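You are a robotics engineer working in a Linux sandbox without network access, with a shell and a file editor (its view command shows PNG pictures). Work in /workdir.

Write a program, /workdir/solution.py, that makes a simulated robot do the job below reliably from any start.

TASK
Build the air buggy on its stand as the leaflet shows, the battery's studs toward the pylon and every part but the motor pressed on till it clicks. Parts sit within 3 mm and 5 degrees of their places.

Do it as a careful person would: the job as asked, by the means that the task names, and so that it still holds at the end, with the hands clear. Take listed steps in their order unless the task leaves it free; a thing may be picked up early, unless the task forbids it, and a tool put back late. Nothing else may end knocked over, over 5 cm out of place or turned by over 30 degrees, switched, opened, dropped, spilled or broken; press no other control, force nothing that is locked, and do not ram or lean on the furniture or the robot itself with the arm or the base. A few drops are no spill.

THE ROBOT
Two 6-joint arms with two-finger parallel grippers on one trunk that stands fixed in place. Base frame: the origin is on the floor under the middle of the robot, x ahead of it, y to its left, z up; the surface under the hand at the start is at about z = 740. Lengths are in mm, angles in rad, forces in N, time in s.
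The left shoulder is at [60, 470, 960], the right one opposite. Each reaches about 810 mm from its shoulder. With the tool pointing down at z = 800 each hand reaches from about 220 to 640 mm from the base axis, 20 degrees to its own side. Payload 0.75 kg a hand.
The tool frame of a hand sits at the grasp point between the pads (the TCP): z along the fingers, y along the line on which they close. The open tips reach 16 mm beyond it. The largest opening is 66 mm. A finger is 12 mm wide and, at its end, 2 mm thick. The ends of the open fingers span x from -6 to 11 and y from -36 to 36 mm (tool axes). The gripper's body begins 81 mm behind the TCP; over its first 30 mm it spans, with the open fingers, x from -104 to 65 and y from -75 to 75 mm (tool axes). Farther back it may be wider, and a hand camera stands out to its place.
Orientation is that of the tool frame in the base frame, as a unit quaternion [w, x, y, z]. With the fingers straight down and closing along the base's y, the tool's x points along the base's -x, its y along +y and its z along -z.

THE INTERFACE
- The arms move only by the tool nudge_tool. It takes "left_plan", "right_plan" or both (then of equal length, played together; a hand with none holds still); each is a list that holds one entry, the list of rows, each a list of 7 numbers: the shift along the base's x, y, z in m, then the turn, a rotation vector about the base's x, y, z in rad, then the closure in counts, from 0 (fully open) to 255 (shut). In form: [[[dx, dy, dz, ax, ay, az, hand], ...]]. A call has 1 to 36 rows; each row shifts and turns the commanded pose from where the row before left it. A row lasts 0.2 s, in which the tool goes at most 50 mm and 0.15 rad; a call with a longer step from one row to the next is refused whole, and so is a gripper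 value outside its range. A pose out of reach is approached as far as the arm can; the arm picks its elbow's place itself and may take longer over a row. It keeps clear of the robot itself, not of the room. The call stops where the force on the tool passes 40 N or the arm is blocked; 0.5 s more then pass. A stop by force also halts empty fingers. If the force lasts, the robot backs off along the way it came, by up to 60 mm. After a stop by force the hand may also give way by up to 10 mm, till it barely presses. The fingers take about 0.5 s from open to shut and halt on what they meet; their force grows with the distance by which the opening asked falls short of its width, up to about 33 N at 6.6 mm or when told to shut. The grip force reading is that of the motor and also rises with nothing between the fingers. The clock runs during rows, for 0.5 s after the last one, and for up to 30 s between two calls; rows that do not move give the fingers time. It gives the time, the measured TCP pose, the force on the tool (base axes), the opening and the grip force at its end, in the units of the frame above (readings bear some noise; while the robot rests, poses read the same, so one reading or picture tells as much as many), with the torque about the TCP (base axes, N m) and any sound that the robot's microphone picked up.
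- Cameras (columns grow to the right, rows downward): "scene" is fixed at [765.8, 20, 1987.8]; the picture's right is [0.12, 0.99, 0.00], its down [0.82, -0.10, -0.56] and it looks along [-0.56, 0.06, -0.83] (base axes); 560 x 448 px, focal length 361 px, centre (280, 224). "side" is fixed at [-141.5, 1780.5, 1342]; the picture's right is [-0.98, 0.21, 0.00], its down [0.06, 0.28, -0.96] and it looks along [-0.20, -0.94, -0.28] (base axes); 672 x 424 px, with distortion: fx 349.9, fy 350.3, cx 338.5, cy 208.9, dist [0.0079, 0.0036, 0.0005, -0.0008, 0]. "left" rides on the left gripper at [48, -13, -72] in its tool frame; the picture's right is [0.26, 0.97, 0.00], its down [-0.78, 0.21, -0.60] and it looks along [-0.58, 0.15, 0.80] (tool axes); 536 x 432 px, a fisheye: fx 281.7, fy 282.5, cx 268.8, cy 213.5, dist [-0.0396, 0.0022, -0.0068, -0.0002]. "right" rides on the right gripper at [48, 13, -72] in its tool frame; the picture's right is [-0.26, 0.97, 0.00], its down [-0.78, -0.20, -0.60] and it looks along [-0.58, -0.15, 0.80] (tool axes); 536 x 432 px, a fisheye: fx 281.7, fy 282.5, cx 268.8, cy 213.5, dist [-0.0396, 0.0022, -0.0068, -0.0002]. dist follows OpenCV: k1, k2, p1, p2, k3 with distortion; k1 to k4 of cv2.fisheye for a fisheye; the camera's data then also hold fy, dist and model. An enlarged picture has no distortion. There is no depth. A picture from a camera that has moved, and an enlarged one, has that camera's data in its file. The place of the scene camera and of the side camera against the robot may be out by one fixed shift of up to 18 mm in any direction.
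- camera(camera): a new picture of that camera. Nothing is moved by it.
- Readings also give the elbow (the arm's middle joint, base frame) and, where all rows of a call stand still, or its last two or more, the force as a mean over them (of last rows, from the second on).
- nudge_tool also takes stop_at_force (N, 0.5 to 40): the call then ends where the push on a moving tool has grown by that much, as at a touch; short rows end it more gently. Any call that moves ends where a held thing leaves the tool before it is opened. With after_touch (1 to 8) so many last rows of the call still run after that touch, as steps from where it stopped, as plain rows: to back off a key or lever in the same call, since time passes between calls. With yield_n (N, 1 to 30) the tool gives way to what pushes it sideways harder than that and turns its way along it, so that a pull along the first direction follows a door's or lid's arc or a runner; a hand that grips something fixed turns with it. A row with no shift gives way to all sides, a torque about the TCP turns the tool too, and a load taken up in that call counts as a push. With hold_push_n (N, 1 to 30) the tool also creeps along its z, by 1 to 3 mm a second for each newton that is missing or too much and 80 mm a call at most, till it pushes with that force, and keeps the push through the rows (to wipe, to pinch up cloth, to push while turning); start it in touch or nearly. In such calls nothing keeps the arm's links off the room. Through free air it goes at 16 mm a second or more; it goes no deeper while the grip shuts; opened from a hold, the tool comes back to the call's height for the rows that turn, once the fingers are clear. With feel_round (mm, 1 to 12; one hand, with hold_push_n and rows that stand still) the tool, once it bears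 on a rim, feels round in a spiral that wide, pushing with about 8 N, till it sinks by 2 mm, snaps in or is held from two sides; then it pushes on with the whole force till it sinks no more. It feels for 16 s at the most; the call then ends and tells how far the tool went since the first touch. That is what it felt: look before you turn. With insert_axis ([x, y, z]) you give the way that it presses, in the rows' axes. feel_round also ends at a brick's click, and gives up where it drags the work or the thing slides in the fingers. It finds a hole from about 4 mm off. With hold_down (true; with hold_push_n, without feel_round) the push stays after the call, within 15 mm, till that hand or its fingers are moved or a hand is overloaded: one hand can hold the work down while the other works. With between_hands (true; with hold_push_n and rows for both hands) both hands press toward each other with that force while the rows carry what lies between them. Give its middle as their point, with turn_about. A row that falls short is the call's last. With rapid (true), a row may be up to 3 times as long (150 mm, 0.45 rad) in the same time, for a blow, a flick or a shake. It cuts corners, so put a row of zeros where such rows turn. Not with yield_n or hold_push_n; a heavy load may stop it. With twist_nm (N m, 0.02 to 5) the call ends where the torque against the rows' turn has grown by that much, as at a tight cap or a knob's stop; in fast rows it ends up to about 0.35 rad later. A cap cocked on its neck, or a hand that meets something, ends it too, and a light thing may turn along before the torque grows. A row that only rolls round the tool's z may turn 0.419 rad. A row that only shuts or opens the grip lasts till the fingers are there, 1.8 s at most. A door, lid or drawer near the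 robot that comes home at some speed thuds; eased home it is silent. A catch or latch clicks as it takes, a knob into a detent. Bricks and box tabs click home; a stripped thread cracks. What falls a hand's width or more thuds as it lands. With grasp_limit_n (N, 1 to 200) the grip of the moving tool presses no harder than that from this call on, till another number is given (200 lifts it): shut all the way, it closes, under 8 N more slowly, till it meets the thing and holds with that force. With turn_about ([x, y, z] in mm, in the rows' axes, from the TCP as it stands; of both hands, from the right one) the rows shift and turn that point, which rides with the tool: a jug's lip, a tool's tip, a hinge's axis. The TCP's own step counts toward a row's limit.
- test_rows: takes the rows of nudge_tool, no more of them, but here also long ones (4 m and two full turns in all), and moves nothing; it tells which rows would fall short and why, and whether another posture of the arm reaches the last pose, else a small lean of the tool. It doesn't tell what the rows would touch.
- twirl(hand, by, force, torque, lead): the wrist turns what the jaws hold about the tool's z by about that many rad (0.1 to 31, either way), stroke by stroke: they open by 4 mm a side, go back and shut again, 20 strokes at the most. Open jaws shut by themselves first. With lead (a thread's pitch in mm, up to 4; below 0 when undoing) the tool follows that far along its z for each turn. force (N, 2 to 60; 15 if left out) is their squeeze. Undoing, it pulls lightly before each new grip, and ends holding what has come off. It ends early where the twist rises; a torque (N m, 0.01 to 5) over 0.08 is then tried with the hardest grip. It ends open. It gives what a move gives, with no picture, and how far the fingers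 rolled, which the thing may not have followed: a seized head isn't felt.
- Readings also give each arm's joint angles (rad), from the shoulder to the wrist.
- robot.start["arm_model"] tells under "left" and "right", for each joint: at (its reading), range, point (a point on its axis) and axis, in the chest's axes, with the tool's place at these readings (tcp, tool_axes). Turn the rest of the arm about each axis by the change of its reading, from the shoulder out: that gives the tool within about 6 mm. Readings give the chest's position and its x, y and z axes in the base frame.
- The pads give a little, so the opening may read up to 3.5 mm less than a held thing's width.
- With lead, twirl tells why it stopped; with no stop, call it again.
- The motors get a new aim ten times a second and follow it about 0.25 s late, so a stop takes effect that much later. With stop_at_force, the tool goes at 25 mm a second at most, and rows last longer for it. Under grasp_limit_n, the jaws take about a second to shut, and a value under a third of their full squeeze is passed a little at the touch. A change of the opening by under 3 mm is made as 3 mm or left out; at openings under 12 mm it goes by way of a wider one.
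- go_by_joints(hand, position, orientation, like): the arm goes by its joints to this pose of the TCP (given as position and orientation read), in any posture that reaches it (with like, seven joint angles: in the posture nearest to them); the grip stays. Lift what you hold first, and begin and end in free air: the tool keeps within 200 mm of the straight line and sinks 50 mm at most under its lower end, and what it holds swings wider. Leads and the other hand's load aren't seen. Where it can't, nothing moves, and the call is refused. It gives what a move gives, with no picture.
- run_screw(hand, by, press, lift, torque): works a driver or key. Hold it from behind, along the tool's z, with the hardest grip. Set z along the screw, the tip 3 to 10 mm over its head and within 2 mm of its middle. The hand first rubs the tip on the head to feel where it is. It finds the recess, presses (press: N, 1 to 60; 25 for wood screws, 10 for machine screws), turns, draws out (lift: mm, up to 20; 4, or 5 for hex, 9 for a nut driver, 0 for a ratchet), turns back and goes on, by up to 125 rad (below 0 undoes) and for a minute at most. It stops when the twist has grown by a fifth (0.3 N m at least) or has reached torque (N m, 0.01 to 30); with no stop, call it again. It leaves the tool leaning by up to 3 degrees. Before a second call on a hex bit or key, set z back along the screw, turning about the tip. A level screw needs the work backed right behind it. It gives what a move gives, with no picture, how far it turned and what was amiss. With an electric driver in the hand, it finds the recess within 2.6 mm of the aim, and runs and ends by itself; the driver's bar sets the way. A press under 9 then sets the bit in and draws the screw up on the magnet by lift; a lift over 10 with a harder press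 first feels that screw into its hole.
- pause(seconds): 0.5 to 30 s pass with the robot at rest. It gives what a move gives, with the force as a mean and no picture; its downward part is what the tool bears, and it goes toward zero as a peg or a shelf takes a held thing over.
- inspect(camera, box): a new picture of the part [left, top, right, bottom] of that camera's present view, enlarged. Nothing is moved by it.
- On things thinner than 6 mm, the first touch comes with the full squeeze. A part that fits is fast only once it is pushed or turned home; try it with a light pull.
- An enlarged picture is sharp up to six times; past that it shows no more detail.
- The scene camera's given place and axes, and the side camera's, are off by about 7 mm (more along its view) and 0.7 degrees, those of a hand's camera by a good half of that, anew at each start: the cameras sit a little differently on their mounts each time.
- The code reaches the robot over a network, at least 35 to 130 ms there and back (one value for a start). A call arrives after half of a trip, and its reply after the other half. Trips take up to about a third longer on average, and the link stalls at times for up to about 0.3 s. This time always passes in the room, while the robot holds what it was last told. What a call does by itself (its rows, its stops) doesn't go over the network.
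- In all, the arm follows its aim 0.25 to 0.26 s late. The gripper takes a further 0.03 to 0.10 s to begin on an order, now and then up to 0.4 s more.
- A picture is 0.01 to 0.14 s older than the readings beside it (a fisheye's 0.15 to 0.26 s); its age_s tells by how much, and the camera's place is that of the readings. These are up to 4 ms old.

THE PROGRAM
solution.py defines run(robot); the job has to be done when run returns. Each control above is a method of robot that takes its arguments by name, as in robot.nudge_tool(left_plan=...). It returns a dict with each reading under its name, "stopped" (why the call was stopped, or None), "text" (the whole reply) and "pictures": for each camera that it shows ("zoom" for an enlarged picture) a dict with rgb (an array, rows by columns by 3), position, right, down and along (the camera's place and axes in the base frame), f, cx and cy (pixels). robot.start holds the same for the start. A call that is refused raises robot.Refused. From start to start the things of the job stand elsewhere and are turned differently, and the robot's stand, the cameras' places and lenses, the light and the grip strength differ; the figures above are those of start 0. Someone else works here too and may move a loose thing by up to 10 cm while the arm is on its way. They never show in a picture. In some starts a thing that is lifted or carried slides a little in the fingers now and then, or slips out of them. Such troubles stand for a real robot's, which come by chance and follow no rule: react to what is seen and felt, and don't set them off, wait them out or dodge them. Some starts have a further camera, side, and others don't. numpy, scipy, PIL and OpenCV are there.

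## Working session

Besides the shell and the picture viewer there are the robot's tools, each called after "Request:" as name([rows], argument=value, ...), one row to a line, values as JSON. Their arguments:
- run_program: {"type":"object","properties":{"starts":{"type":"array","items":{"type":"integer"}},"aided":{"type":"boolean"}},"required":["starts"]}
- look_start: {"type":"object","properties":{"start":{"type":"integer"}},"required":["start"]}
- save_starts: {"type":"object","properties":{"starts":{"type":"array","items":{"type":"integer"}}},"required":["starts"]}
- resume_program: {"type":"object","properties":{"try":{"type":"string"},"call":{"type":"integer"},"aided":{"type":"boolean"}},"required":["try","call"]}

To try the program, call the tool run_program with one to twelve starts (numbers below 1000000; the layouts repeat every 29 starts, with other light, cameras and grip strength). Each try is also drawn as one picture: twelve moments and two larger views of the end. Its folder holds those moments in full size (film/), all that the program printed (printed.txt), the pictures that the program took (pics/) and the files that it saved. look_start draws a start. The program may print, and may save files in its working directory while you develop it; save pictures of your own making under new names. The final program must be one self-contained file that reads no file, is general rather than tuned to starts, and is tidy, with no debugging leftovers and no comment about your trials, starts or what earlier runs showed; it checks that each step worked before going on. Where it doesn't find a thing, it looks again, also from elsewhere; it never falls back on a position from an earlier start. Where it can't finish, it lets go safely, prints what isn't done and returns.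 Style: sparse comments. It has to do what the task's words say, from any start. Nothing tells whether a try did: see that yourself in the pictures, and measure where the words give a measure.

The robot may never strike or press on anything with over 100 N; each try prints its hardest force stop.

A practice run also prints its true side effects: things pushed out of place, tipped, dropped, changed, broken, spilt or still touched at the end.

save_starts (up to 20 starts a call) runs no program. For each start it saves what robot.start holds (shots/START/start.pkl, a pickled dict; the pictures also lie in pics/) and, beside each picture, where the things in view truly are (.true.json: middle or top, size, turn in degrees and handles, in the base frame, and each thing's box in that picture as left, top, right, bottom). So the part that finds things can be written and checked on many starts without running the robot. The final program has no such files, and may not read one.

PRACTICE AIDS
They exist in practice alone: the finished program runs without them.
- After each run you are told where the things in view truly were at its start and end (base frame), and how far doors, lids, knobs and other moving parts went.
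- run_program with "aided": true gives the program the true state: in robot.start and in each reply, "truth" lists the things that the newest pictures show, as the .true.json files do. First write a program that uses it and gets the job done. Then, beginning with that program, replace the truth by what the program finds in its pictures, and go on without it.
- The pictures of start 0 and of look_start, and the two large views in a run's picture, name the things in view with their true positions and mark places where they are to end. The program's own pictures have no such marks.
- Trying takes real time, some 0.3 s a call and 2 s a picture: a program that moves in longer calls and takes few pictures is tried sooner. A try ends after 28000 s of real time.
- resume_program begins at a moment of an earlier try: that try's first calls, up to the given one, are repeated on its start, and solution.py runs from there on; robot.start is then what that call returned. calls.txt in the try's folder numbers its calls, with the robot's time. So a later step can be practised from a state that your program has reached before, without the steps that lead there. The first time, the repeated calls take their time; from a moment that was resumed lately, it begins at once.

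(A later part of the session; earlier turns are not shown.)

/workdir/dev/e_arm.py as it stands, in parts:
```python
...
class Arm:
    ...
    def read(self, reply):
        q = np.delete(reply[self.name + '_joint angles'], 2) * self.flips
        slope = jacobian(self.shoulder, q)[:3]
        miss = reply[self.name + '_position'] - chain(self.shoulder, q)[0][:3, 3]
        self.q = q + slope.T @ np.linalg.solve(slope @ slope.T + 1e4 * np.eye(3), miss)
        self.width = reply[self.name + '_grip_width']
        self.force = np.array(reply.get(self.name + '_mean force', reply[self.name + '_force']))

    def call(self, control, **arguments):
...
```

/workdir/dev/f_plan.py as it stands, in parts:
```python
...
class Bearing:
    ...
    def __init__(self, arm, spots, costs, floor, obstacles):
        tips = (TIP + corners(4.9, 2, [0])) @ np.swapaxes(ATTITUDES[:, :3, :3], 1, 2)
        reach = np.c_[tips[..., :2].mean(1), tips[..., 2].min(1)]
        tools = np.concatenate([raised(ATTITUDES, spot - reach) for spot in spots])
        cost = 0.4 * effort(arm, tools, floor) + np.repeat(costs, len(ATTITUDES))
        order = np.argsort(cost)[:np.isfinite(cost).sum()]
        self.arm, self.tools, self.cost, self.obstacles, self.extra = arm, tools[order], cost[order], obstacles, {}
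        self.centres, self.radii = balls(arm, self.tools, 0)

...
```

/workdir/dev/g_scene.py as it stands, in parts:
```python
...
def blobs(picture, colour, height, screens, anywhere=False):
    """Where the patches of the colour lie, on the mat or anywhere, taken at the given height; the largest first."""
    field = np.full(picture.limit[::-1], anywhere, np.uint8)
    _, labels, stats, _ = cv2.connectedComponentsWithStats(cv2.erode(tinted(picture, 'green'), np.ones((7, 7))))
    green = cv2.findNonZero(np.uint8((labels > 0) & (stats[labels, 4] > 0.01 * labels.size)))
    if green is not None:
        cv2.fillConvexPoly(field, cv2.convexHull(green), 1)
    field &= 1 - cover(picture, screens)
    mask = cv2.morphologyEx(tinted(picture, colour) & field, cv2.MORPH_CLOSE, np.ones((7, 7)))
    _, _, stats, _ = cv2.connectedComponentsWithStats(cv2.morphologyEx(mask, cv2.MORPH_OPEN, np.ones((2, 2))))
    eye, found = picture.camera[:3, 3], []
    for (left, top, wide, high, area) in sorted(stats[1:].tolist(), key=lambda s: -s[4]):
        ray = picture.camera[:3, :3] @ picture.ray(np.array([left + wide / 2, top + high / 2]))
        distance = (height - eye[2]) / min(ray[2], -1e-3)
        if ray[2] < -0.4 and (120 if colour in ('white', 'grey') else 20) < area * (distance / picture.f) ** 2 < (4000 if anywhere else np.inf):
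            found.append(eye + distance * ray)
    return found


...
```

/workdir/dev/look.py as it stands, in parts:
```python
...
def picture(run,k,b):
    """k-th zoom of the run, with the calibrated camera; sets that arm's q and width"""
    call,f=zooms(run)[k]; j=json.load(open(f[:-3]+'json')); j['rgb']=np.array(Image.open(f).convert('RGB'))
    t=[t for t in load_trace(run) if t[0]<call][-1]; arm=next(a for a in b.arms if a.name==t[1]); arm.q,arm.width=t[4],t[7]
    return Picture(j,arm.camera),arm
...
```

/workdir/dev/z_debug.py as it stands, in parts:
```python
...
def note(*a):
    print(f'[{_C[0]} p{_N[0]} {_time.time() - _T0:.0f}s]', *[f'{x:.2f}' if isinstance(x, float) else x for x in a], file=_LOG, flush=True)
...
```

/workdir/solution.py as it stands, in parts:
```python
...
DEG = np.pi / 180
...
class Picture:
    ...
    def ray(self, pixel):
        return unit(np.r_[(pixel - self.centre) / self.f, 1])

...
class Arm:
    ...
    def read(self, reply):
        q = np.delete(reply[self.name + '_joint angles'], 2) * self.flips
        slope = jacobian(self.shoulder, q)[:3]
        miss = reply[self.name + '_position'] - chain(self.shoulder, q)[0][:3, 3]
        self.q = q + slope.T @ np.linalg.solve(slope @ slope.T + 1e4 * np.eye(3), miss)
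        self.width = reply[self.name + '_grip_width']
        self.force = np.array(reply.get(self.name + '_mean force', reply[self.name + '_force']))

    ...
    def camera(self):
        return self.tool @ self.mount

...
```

```bash
sed -n 1612,1980p /tmp/final.py; awk 'length>140 {print FILENAME": "FNR}' /tmp/final.py
```

```text
    def way_out(self, kind, at):
        """The direction in which a part in this pose comes free of the buggy."""
        for seat in self.seats(kind):
            off = inverse(self.chassis @ seat) @ at
            if size(off[:3, 3] + kind.way * kind.travel / 2) < kind.travel / 2 + 2 and off[:3, :3] @ kind.way @ kind.way > 0.9:
                return -(self.chassis @ seat)[:3, :3] @ kind.way
        ways = [Z, *(unit(yaw[:3, 0] + rise * Z) for rise in (1, 0.15) for yaw in YAWS[::3])]
        rooms = [sum(max(0, clearance([(kind.shape, raised(at, d * way))], [(self.buggy, self.chassis)], 1.5)) for d in (4, 8, 12, 16, 24))
                 for way in ways]
        return ways[np.argmax(np.array(rooms) > max(rooms) - 1.6)]

    def approach(self, arm, tool, width):
        self.park(arm.partner)
        arm.grip(width + 24)
        self.travel(arm, raised(tool, 40 * retreat(tool)))

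    def grasp(self, arm, tool, width):
        arm.grip(width + 8)
        arm.slide(raised(tool, 14 * retreat(tool)))
        arm.settle(raised(tool, 14 * retreat(tool)), across=1.2, along=3, way=retreat(tool))
        arm.slide(raised(tool, 1.5 * retreat(tool)), 3)
        arm.settle(tool, across=0.7, along=0.8, tries=7)
        arm.grip(0)

    def pick(self, part, arm, tool, width):
        grip = inverse(part.at) @ tool
        self.approach(arm, tool, width)
        if not self.see_loose(arm, part):
            return
        self.grasp(arm, part.at @ grip, width)
        if abs(arm.width + 1.3 - width) > 2.7:
            part.sure = False
            arm.grip(max(width, arm.width) + 8)
            raise Trouble(f'the fingers missed the {part.kind.name}')
        self.loose.remove(part)
        free = raised(arm.tool, 14 * self.way_out(part.kind, part.at))
        part.at, self.held[arm] = inverse(arm.tool) @ part.at, part
        part.slid, part.seen, part.unseen, part.jams = np.zeros(3), False, 0, 0
        arm.slide(free, 3)
        arm.slide(raised(free, 12 * Z))
        self.see_held(arm)

    def let_go(self, arm, way=0):
        """Opens as far as leaves the fingers most room, even if the hand sinks a little, and draws back."""
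        self.held[arm] = None
        tools = [raised(arm.tool, step) for step in (-2 * Z, *np.outer((8, 22), retreat(arm.tool, way)))]
        widths = [min(round(arm.width + extra), OPEN) for extra in (7, 11, 16)]
        arm.grip(max(widths, key=lambda width: max(0, round(clearance([(hand(width, False), t) for t in tools], self.things(), 4)))))
        self.withdraw(arm, way)

    def withdraw(self, arm, way=0):
        clear = raised(arm.tool, 12 * retreat(arm.tool, way))
        arm.slide(clear, 4)
        arm.slide(raised(clear, 28 * retreat(clear)))

    def set_down(self, arm, place, steady):
        """Sets the held part on the mat. One that may fall over, or that wasn't recognised, has to be found afresh."""
        part = self.held[arm]
        self.park(arm.partner)
        self.travel(arm, raised(place @ inverse(part.at), (14 if steady else 35) * Z))
        if steady and not self.see_held(arm):
            return
        goal = place @ inverse(part.at)
        if steady:
            arm.slide(raised(goal, 2.5 * Z), 3)
            arm.settle(raised(goal, -0.8 * Z), across=2, along=0.5, tries=4)
        else:
            arm.lower(goal)
        part.at = raised(place, (arm.tool @ part.at - place)[:3, 3] * [1, 1, 0])
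        if steady:
            self.loose.append(part)
        else:
            self.lost_at = part.middle()
        self.let_go(arm)

    def crowns(self, part):
        """A few points on top of the part, those near its middle and with room above them first."""
        grid = part.middle() + corners(*[np.arange(-24, 25, 4)] * 2, np.arange(30, -30, -0.5))
        inside = (part.kind.shape.distance(carry(inverse(part.at), grid)) < 0).reshape(169, -1)
        tops = grid.reshape(169, -1, 3)[np.arange(169), inside.argmax(1)][inside.any(1)]
        tops = tops[tops[:, 2] > np.median(tops[:, 2]) - 1]
        rooms = [min(12, *(room_at(top + height * Z, self.things(part)) - height / 3 for height in (5, 15, 25, 40))) for top in tops]
        return tops[np.argsort(size(tops - part.middle()) / 3 - rooms)[:4]]

    def drag(self, part):
        """Draws a part that no grip can get at into the open, with the shut fingertips on top of it."""
        middle, tops = part.middle(), self.crowns(part)

        def openness(step):
            rooms = [clearance([(part.kind.shape, raised(part.at, s * step + Z))], self.things(part), 25) for s in (0.2, 0.5, 1)]
            reach = min(size(middle + step - arm.base) for arm in self.arms)
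            return rooms[2] + 10 * min(0.5, *rooms) - reach / 30 - abs(self.level(middle + step) - self.level(middle))

        step = max((40 * yaw[:3, 0] for yaw in YAWS), key=lambda step: openness(step) + self.random.normal(0, 1.5))
        options = [(*Bearing(arm, tops, np.arange(len(tops)) / 2, self.floor, self.obstacles(part)).beside(
            balls(arm.partner, arm.partner.home, OPEN)), arm) for arm in self.arms]
        _, tool, arm = min(options, key=lambda o: o[0])
        self.park(arm.partner)
        self.steady(arm, tool, 4)
        pull = 2
        for _ in range(24):
            before = arm.tool
            left = (step - (before - tool)[:3, 3])[:2]
            if size(left) < 8:
                break
            arm.bear(np.r_[pull * unit(left), -3], TIP, tool)
            pull = np.clip(pull + 1 - size((arm.tool - before)[:2, 3]) / 3, 1, 10)
        self.loose.remove(part)
        self.lost_at = middle + step
        self.lift_off(arm)

    # ------------------------------------------------------------ pressing on

    def standoff(self, arm, tool):
        """The pose straight back from the given one that leaves the shut hand most room."""
        other = balls(arm.partner, arm.partner.tool, arm.partner.width)

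        def room(step):
            tools = [raised(tool, share * step) for share in (0.25, 0.5, 1)]
            rooms = [min(apart(balls(arm, t, 0), other), clearance([(hand(0), t)], self.obstacles(), 20)) for t in tools]
            rooms = np.nan_to_num(rooms, nan=-99)
            return min(16, rooms[-1], rooms.min() + 10)

        return raised(tool, max((25 * retreat(tool), -30 * tool[:3, 2], -60 * tool[:3, 2], 6 * retreat(tool)), key=room))

    def steady(self, arm, tool, force):
        """Bears down with the shut fingertips on what lies under them at the tool pose."""
        if tool is None:
            raise Trouble('a hand has no room to bear on the work')
        arm.grip(0)
        self.travel(arm, self.standoff(arm, raised(tool, 6 * Z)))
        arm.slide(raised(tool, 6 * Z), 5)
        arm.settle(raised(tool, 3 * Z), TIP, across=1, along=1.5)
        arm.settle(raised(tool, -1 * Z), TIP, across=2, along=1, tries=2)
        for share in (0.3, 1):
            arm.bear(-share * force * Z, TIP, tool)

    def lift_off(self, arm):
        arm.bear(0 * Z, TIP, arm.tool)
        clear = raised(arm.tool, 9 * retreat(arm.tool))
        arm.slide(clear, 4)
        arm.slide(self.standoff(arm, clear))

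    def aim(self, arm, seat, short=0):
        """The tool pose that has the held part so many mm short of the seat."""
        part = self.held[arm]
        return self.chassis @ seat @ pose(-short * part.kind.way) @ inverse(part.at)

    def push_home(self, arm, seat):
        """Creeps into the lead-in and then presses harder and harder. Tells whether the part went home."""
        part, kind, clicks = self.held[arm], self.held[arm].kind, arm.clicks
        way, goal, depths = (self.chassis @ seat)[:3, :3] @ kind.way, self.aim(arm, seat), kind.shape.points @ kind.way
        nose, tail = carry(part.at, np.outer((depths.max(), depths.min()), kind.way))
        # Beyond the stand's ends, a push from above leans toward its middle, so that the buggy doesn't tip.
        lean = 0 if kind.steady or abs(seat[1, 3]) < 45 else -0.22 * np.sign(seat[1, 3]) * self.chassis[:3, 1]

        def short():
            return arm.miss(goal, nose)[:3] @ way


        stalls = lifts = 0
        try:
            for _ in range(60):
                before, aside = short(), size(np.cross(arm.miss(goal, nose)[:3], way))
                if stalls >= 2 and lifts < 3 and aside > 0.8 and kind.travel - 1.6 < before < kind.travel + 0.5:
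                    # Caught on the rim: it draws back and lines up again.
                    arm.settle(raised(goal, -way * (kind.travel + 1.5)), nose, way, tries=5)
                    stalls, lifts = 0, lifts + 1
                    continue
                if stalls >= (4 if before < kind.travel + 1.5 else 9) or before < (1 if kind is MOTOR else kind.travel - 3):
                    break
                waiting = aside > 0.6 and kind.travel < before < kind.travel + 2
                arm.correct(raised(goal, -way * (before - (0.2 if waiting else 1.5 + 0.3 * stalls))), nose, way, 1)
                stalls = stalls + 1 if before - short() < 0.3 and not waiting else 0
            if short() > kind.travel + 1.5:
                return False
            for force in (2, 3) if kind is MOTOR else (4, 7, 10, 13, 16, 18, 20, 22, 25, 28):
                if kind is WHEEL:
                    # A wheel's push is kept from lifting the chassis, and turns with it as far as the stand lets it.
                    down = np.clip(0.12 * force - 1.2 * arm.miss(goal, nose)[2], 0, 6)
                    yaw = 2 * DEG * np.sign(seat[0, 3] * seat[1, 3]) + gap(self.chassis, self.stand)[5]
                    arm.bear(force * way - down * Z, tail, shifted(goal, np.r_[0, 0, 0, yaw * Z] * (short() < kind.travel - 2)))
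                else:
                    arm.bear(force * (way + lean), tail, goal)
                jammed = short() > 3.5 and force > (9 if short() > kind.travel - 2 else 15)
                if arm.clicks > clicks or jammed or short() < -9:
                    break
        except Stopped:
            pass
        if kind is MOTOR and short() < 2.3:
            # It is let go just above its seat, so that the fingertips open over the cradle's walls.
            arm.settle(raised(goal, -1.3 * way), nose, way, across=1.2, along=0.6, tries=3)
            return True
        with contextlib.suppress(Stopped):
            arm.bear(0 * way, nose, goal)
        return arm.clicks > clicks

    def regrip(self, arm, seat):
        """Takes a wheel that is almost home by its outer edge, in case a finger bore on the chassis. Tells whether it did."""
        part, width = self.held[arm], arm.width
        at, way = arm.tool @ part.at, (self.chassis @ seat)[:3, :3] @ part.kind.way
        if part.kind is not WHEEL or arm.miss(self.aim(arm, seat), PAD)[:3] @ way > 3.5:
            return False
        goal = raised(arm.tool, -way * np.clip(5.5 - carry(inverse(part.at), PAD)[0], 0, 3.5))
        arm.grip(width + 7)
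        arm.settle(goal, PAD, way, across=0.7, along=0.7, tries=6)
        arm.grip(0)
        part.at = inverse(arm.tool) @ at
        return abs(arm.width - width) < 2

    def mount(self, arm, place):
        part, kind, helper = self.held[arm], self.held[arm].kind, arm.partner
        seat = min(self.seats(kind), key=lambda s: size((self.chassis @ s - place)[:3, 3]))
        part.at, way = part.at @ inverse(place) @ self.chassis @ seat, (self.chassis @ seat)[:3, :3] @ kind.way
        self.park(helper)
        self.travel(arm, raised(self.aim(arm, seat), hover(kind, way)))
        self.see_buggy(arm, place[:3, 3])
        if not self.see_held(arm):
            return
        arm.slide(self.aim(arm, seat, kind.travel + 4.5), 3)
        if kind.steady:
            self.steady(helper, self.steadying(helper, kind, place).beside(balls(arm, self.aim(arm, seat), arm.width + 8))[1], kind.steady)
        self.see_buggy(arm, place[:3, 3])
        rest = self.buggy
        home = self.see_held(arm) and (self.push_home(arm, seat) or self.regrip(arm, seat) and self.push_home(arm, seat))
        if home:
            part.at = seat
            self.mounted.append(part)
            self.buggy = joined([(CHASSIS.shape, pose())] + [p.body() for p in self.mounted])
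            self.let_go(arm, way)
        else:
            part.sure, part.jams, short = False, part.jams + 1, arm.miss(self.aim(arm, seat), PAD)[:3] @ way
            arm.slide(raised(arm.tool, way * (short - kind.travel - 9)), 2)
            if part.fallen and kind in (BATTERY, BUMPER) and short < 1.5:
                # These look much the same upside down, and then go in without a click.
                part.at, part.sure = part.at @ pose(kind.shape.middle, turn(Y * np.pi)) @ pose(-kind.shape.middle), True
        if kind.steady:
            self.lift_off(helper)
        if not home:
            raise Trouble(f'the {kind.name} did not go home')
        self.check_seat(arm, part, rest)

    def reseat(self):
        """Takes a buggy that has ridden up on its stand by one of its parts, and slides it back into its place."""
        options = []
        for part, arm in itertools.product([p for p in self.mounted if p.kind is not MOTOR], self.arms):
            frames, widths, costs = grips(part.kind, False)
            tools = self.chassis @ part.at @ frames
            costs = costs + effort(arm, tools, self.floor) + size(part.middle()[:2]) / 12
            options += [(costs[k] + crowding(tools[k], widths[k] + 7, self.obstacles(), 0.8), arm, tools[k], widths[k])
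                        for k in np.argsort(costs)[:25]]
        cost, arm, tool, width = min(options, key=lambda o: o[0], default=[np.inf] * 4)
        if not np.isfinite(cost):
            raise Trouble('no hand can get at the buggy')
        grip = inverse(self.chassis) @ tool
        self.approach(arm, tool, width)
        self.see_buggy(arm, tool[:3, 3])
        if not self.perched():
            return
        try:
            self.grasp(arm, self.chassis @ grip, width)
            goal = self.stand @ inverse(self.chassis) @ arm.tool
            for height in (max(arm.tool[2, 3] - goal[2, 3], 2), 0):
                arm.slide(raised(goal, height * Z), 2)
                arm.settle(raised(goal, height * Z), tries=4)
        finally:
            arm.grip(width + 7)
        self.withdraw(arm)
        self.review()

    # ------------------------------------------------------------ the job

    def recover(self):
        """Brings both hands clear after a mishap, and finds out what they still hold."""
        for arm in self.arms:
            with contextlib.suppress(Trouble):
                arm.bear(0 * Z, TIP, arm.tool)
                if self.held[arm] and arm.width < 3:
                    self.held[arm], self.lost_at = None, arm.tool[:3, 3]
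                if clearance([(shape, arm.tool @ at) for shape, at in [(arm.fingers(), pose()), *self.load(arm)]], self.obstacles(), 8) < 8:
                    if self.held[arm]:
                        arm.slide(raised(arm.tool, 14 * self.way_out(self.held[arm].kind, arm.tool @ self.held[arm].at)), 3)
                    self.withdraw(arm)

    def take_stock(self, kind):
        """Clears up what is in doubt before a part of the kind is picked."""
        if self.lost_at is not None or not any(part.kind is kind for part in self.loose):
            self.review()
            self.search(self.stand[:3, 3] if self.lost_at is None else self.lost_at)
            self.lost_at = None
        for part in [part for part in self.loose if part.kind is kind and not part.sure]:
            if not self.examine(part):
                self.lose(part)

    def step(self, kind):
        """Takes a part one move further. Tells whether there is one to move."""
        holder = next((arm for arm in self.arms if self.held[arm]), None)
        if self.in_doubt:
            self.review()
        if not holder:
            self.take_stock(kind)
            if not any(part.kind is kind for part in self.loose):
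                return False
        move = self.plan(kind, holder, not holder or self.held[holder].unseen < 2)
        if not move:
            if holder:
                raise Trouble(f'there is no way to put the {kind.name} down')
            self.drag(next(part for part in self.loose if part.kind is kind))
            return True
        part, arm, tool, width, place, end = move
        attempt = arm.name, place @ inverse(part.at) if holder else tool
        try:
            if not holder:
                self.pick(part, arm, tool, width)
            elif end == 'seat':
                self.mount(arm, place)
            else:
                self.set_down(arm, place, end == 'rest')
        except Trouble:
            self.shunned.append(attempt)
            raise
        return True

    def fit(self, kind):
        count, mishaps, reseats = len(self.mounted), 0, 0
        for _ in range(60):
            try:
                if self.perched() and reseats < 3 and not any(self.held.values()):
                    reseats += 1
                    self.reseat()
                elif len(self.mounted) > count or not self.step(kind):
                    break
            except (Trouble, ValueError) as trouble:
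                mishaps += 1
                self.recover()
                if mishaps > 9 and len(self.mounted) == count:
                    raise
        if len(self.mounted) == count:
            raise Trouble(f'the {kind.name} ' + ('is not to be seen' if kind in self.missing() else 'does not get to its place'))

    def prepare(self):
        for arm in self.arms:
            arm.jump(arm.home)
        self.calibrate()
        self.survey()
        if self.missing():
            self.search(self.stand[:3, 3])

    def finish(self):
        for arm in self.arms * 2:
            with contextlib.suppress(Trouble):
                move = self.held[arm] and self.plan(self.held[arm].kind, arm, False)
                if move:
                    self.set_down(arm, move[4], False)
                self.park(arm)


def run(robot):
    builder = Builder(robot)
    try:
        builder.prepare()
        for kind in LEAFLET:
            builder.fit(kind)
        if builder.perched():
            print('All parts are on, but the buggy does not sit level on its stand.')
    except Exception as trouble:
        print(f'Stopped because {trouble}. Not fitted:', ', '.join(kind.name for kind in LEAFLET[len(builder.mounted):]))
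    builder.finish()
/tmp/final.py: 1111
```

```bash
cd /workdir/dev; grep -n -A3 "except (Trouble, ValueError)" h_job.py; grep -n -B4 -A4 "stalls = lifts = 0" h_job.py; grep -n "120 if colour" g_scene.py; grep -n "for _ in range(4):" g_scene.py; grep -n "(_ > 1)" g_scene.py; cat z_debug.py | head -70; cat ../ed; cat sub.py
```

```text
503:            except (Trouble, ValueError) as trouble:
504-                note('TROUBLE', trouble)  #dev
505-                mishaps += 1
506-                self.recover()
319-        def state():  #dev
320-            miss = arm.miss(goal, nose)  #dev
321-            return miss[:3] @ way, miss[:3] - (miss[:3] @ way) * way, miss[3:] / DEG, arm.force  #dev
322-
323:        stalls = lifts = 0
324-        try:
325-            for _ in range(60):
326-                before, aside = short(), size(np.cross(arm.miss(goal, nose)[:3], way))
327-                if stalls >= 2 and lifts < 3 and aside > 0.8 and kind.travel - 1.6 < before < kind.travel + 0.5:
56:        if ray[2] < -0.4 and (120 if colour in ('white', 'grey') else 20) < area * (distance / picture.f) ** 2 < (4000 if anywhere else np.inf):
251:        for _ in range(4):
266:                weight /= 1 + miss @ weight @ miss / 40 * (_ > 1)


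import sys as _sys, time as _time, pickle as _pickle
_T0 = _time.time(); _LOG = open('log.txt', 'w'); _N = [0, 0]; _TR = open('trace.pkl', 'wb')
np.set_printoptions(precision=2, suppress=True, linewidth=200)
def note(*a):
    print(f'[{_C[0]} p{_N[0]} {_time.time() - _T0:.0f}s]', *[f'{x:.2f}' if isinstance(x, float) else x for x in a], file=_LOG, flush=True)
def trace(arm, reply):
    _N[1] += 1
    if hasattr(arm, 'aim'): _pickle.dump((_C[0], arm.name, _sys._getframe(3).f_code.co_name, arm.aim, arm.q, arm.sag.copy(), arm.force, arm.width), _TR); _TR.flush()
    t = reply['text']
    if reply['stopped'] or any(w in t for w in ('sound', 'click', 'thud', 'short', 'slid', 'slip', 'hear')):
        note('TEXT', ' | '.join(l for l in t.split('\n') if not l.startswith(('left_', 'right_', 'chest', 'time_s', 'truth', 'left joints', 'right joints')))[:400])
def shown(fit, at, score):
    im = cv2.resize(np.ascontiguousarray(fit.picture.rgb), None, fx=1.25, fy=1.25, interpolation=cv2.INTER_CUBIC)
    _, px, n, l = fit.trace(at, fit.samples(at))
    for p in px: cv2.circle(im, tuple(int(v) for v in ((p + .5) * 1.25 - .5) * 16), 10, (255, 0, 255), -1, cv2.LINE_AA, 4)
    im = np.ascontiguousarray(im[::-1, ::-1, ::-1]); cv2.putText(im, f'p{_N[0]} c{_C[0]} {score:.2f}', (4, 16), 0, .55, (0, 0, 255), 2)
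    cv2.imwrite(f'f{_N[0]:03d}.jpg', im, [1, 85]); _N[0] += 1

_C = [0]
class Counted:
    def __init__(self, robot): self._r = robot
    def __getattr__(self, name):
        v = getattr(self._r, name)
        if name in ('start', 'Refused'): return v
        def call(**k):
            _C[0] += 1
            return v(**k)
        return call
_KINDS = {k.name: k for k in LEAFLET}
def _pack(v):
    if isinstance(v, Part): return ('P', {k: _pack(x) for k, x in v.__dict__.items()})
    if isinstance(v, Kind): return ('K', v.name)
    if isinstance(v, Shape): return ('H', next(k.name for k in LEAFLET if k.holder is v))
    if isinstance(v, list): return ('L', [_pack(x) for x in v])
    if isinstance(v, tuple): return ('T', [_pack(x) for x in v])
    return ('V', v)
def _unpack(v):
    t, x = v
    if t == 'P':
        p = Part(None, None, True); p.__dict__.update({k: _unpack(y) for k, y in x.items()}); return p
    return _KINDS[x] if t == 'K' else _KINDS[x].holder if t == 'H' else [_unpack(y) for y in x] if t == 'L' else tuple(_unpack(y) for y in x) if t == 'T' else x
def checkpoint(b, name=''):
    state = dict(calls=_C[0], arms=[{k: (dict(v, rgb=np.zeros(v['rgb'].shape[:2] + (0,))) if k == 'lens' else v) for k, v in a.__dict__.items() if k not in ('robot', 'partner')} for a in b.arms],
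                 held=[_pack(b.held[a]) for a in b.arms], rest={k: _pack(v) for k, v in b.__dict__.items() if k not in ('arms', 'held', 'buggy', 'robot')})
    _pickle.dump(state, open(f'ck{_C[0]}.pkl', 'wb')); note('CHECKPOINT', _C[0], name)
def restore(robot, cls):
    import base64
    state = _pickle.loads(base64.b64decode(_STATE))
    b = cls.__new__(cls); b.arms = [Arm.__new__(Arm) for _ in range(2)]
    for a, d in zip(b.arms, state['arms']): a.lost = False; a.__dict__.update(d); a.robot = robot; a.partner = b.arms[a is b.arms[0]]
    b.held = {a: _unpack(h) for a, h in zip(b.arms, state['held'])}
    b.__dict__.update({k: _unpack(v) for k, v in state['rest'].items()})
    for k, v in dict(leeway=160, random=np.random.default_rng(0), lost_at=None, in_doubt=False, shunned=[], decoys=[]).items(): b.__dict__.setdefault(k, v)
    b.buggy = joined([(CHASSIS.shape, pose())] + [p.body() for p in b.mounted]); _C[0] = state['calls']
    return b
_STATE = None
_run, _Builder = run, Builder
def run(robot):
    global Builder
    if _STATE: Builder = lambda r: restore(r, _Builder)
    _run(Counted(robot))
#!/bin/bash
# ed <<'E' python code using sub/between E
cd /workdir/dev; (echo 'from sub import *'; cat) | python - && python build.py "$@"
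def sub(f,*pairs):
    f='/workdir/dev/'+f; s=open(f).read()
    for a,b in pairs:
        assert s.count(a)==1,(f,s.count(a),a); s=s.replace(a,b)
    open(f,'w').write(s)
def between(f,a,b,new):
    f='/workdir/dev/'+f; s=open(f).read(); i=s.index(a); j=s.index(b,i) if b else len(s)
    open(f,'w').write(s[:i]+new+s[j:])
```

```bash
cd /workdir; ./ed final <<'E'
sub('h_job.py',
 ("""            except (Trouble, ValueError) as trouble:
                note('TROUBLE', trouble)  #dev
""","""            except (Trouble, ValueError):
                note('TROUBLE', _sys.exc_info()[1])  #dev
"""),
 ("""miss[3:] / DEG, arm.force  #dev

        stalls""","""miss[3:] / DEG, arm.force  #dev
        stalls"""))
sub('g_scene.py',
 ("""        if ray[2] < -0.4 and (120 if colour in ('white', 'grey') else 20) < area * (distance / picture.f) ** 2 < (4000 if anywhere else np.inf):
""","""        if ray[2] < -0.4 and least < area * (distance / picture.f) ** 2 < most:
"""),
 ("""    eye, found = picture.camera[:3, 3], []
""","""    eye, found = picture.camera[:3, 3], []
    least, most = 120 if colour in ('white', 'grey') else 20, 4000 if anywhere else np.inf
"""),
 ("""        for _ in range(4):
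            state""","""        for robust in (False, False, True, True):
            state"""),
 ("(_ > 1)","robust"))
E
cat > /tmp/lint.py <<'E'
import ast,re,sys,collections
s=open('/workdir/solution.py').read(); t=ast.parse(s)
loads=collections.Counter(); attr=collections.Counter()
for n in ast.walk(t):
    if isinstance(n,ast.Name) and isinstance(n.ctx,ast.Load): loads[n.id]+=1
    if isinstance(n,ast.Attribute) and isinstance(n.ctx,ast.Load): attr[n.attr]+=1
for n in ast.walk(t):
    if isinstance(n,(ast.FunctionDef,ast.ClassDef)) and not loads[n.name] and not attr[n.name]: print('unused def',n.name)
    if isinstance(n,ast.Attribute) and isinstance(n.ctx,ast.Store) and not attr[n.attr]: print('unused attr',n.attr,n.lineno)
    if isinstance(n,ast.FunctionDef):
        l={m.id for m in ast.walk(n) if isinstance(m,ast.Name) and isinstance(m.ctx,ast.Load)}
        st={m.id for m in ast.walk(n) if isinstance(m,ast.Name) and isinstance(m.ctx,ast.Store)}|{a.arg for a in n.args.args}|{h.name for h in ast.walk(n) if isinstance(h,ast.ExceptHandler) and h.name}
        for v in st-l-{'_','self'}: print('unused local',n.name,v)
for n in t.body:
    if isinstance(n,ast.Assign):
        for m in ast.walk(n):
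            if isinstance(m,ast.Name) and isinstance(m.ctx,ast.Store) and not loads[m.id]: print('unused global',m.id)
import builtins
defined={m.id for m in ast.walk(t) if isinstance(m,ast.Name) and isinstance(m.ctx,ast.Store)}|{m.name for m in ast.walk(t) if isinstance(m,(ast.FunctionDef,ast.ClassDef))}|{a.arg for a in ast.walk(t) if isinstance(a,ast.arg)}|{(a.asname or a.name) for a in ast.walk(t) if isinstance(a,ast.alias)}|{h.name for h in ast.walk(t) if isinstance(h,ast.ExceptHandler)}|set(dir(builtins))
print('undefined',set(loads)-defined)
print('long',[i+1 for i,l in enumerate(s.splitlines()) if len(l)>140])
print('triple blank',len(re.findall(r'\n\n\n\n',s)),'double blank inside',re.findall(r'\n\n\n( +\S.*)',s))
print('words',re.findall(r'\b(open\(|pickle|truth|note\(|checkpoint|dev)\b',s))
E
python /tmp/lint.py
```

```text
1980 lines
unused def __init__
unused def __init__
unused def __init__
unused def __init__
unused def __init__
unused def __init__
unused def __init__
unused def __init__
unused def __init__
unused attr force 638
unused attr arm 988
undefined set()
long []
triple blank 0 double blank inside []
words []
```

```bash
cd /workdir; ./ed final <<'E'
sub('e_arm.py',
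 ("""reply[self.name + '_force']))
""","""reply[self.name + '_force']))  #dev
"""))
sub('f_plan.py',
 ("self.arm, self.tools, self.cost, self.obstacles, self.extra = arm, tools[order]","self.tools, self.cost, self.obstacles, self.extra = tools[order]"))
sub('h_job.py',
 ("""        for arm in self.arms * 2:
            with contextlib.suppress(Trouble):""","""        for arm in self.arms * 2:
            with contextlib.suppress(Trouble, ValueError):"""))
E
python /tmp/lint.py | grep -v __init__; grep -n "\.arm\b" dev/[a-h]_*.py; md5sum solution.py; cp solution.py dev/final_059.txt
```

```text
1979 lines
undefined set()
long []
triple blank 0 double blank inside []
words []
51af41b9510fdedaf0830cb50610fec4  solution.py
```

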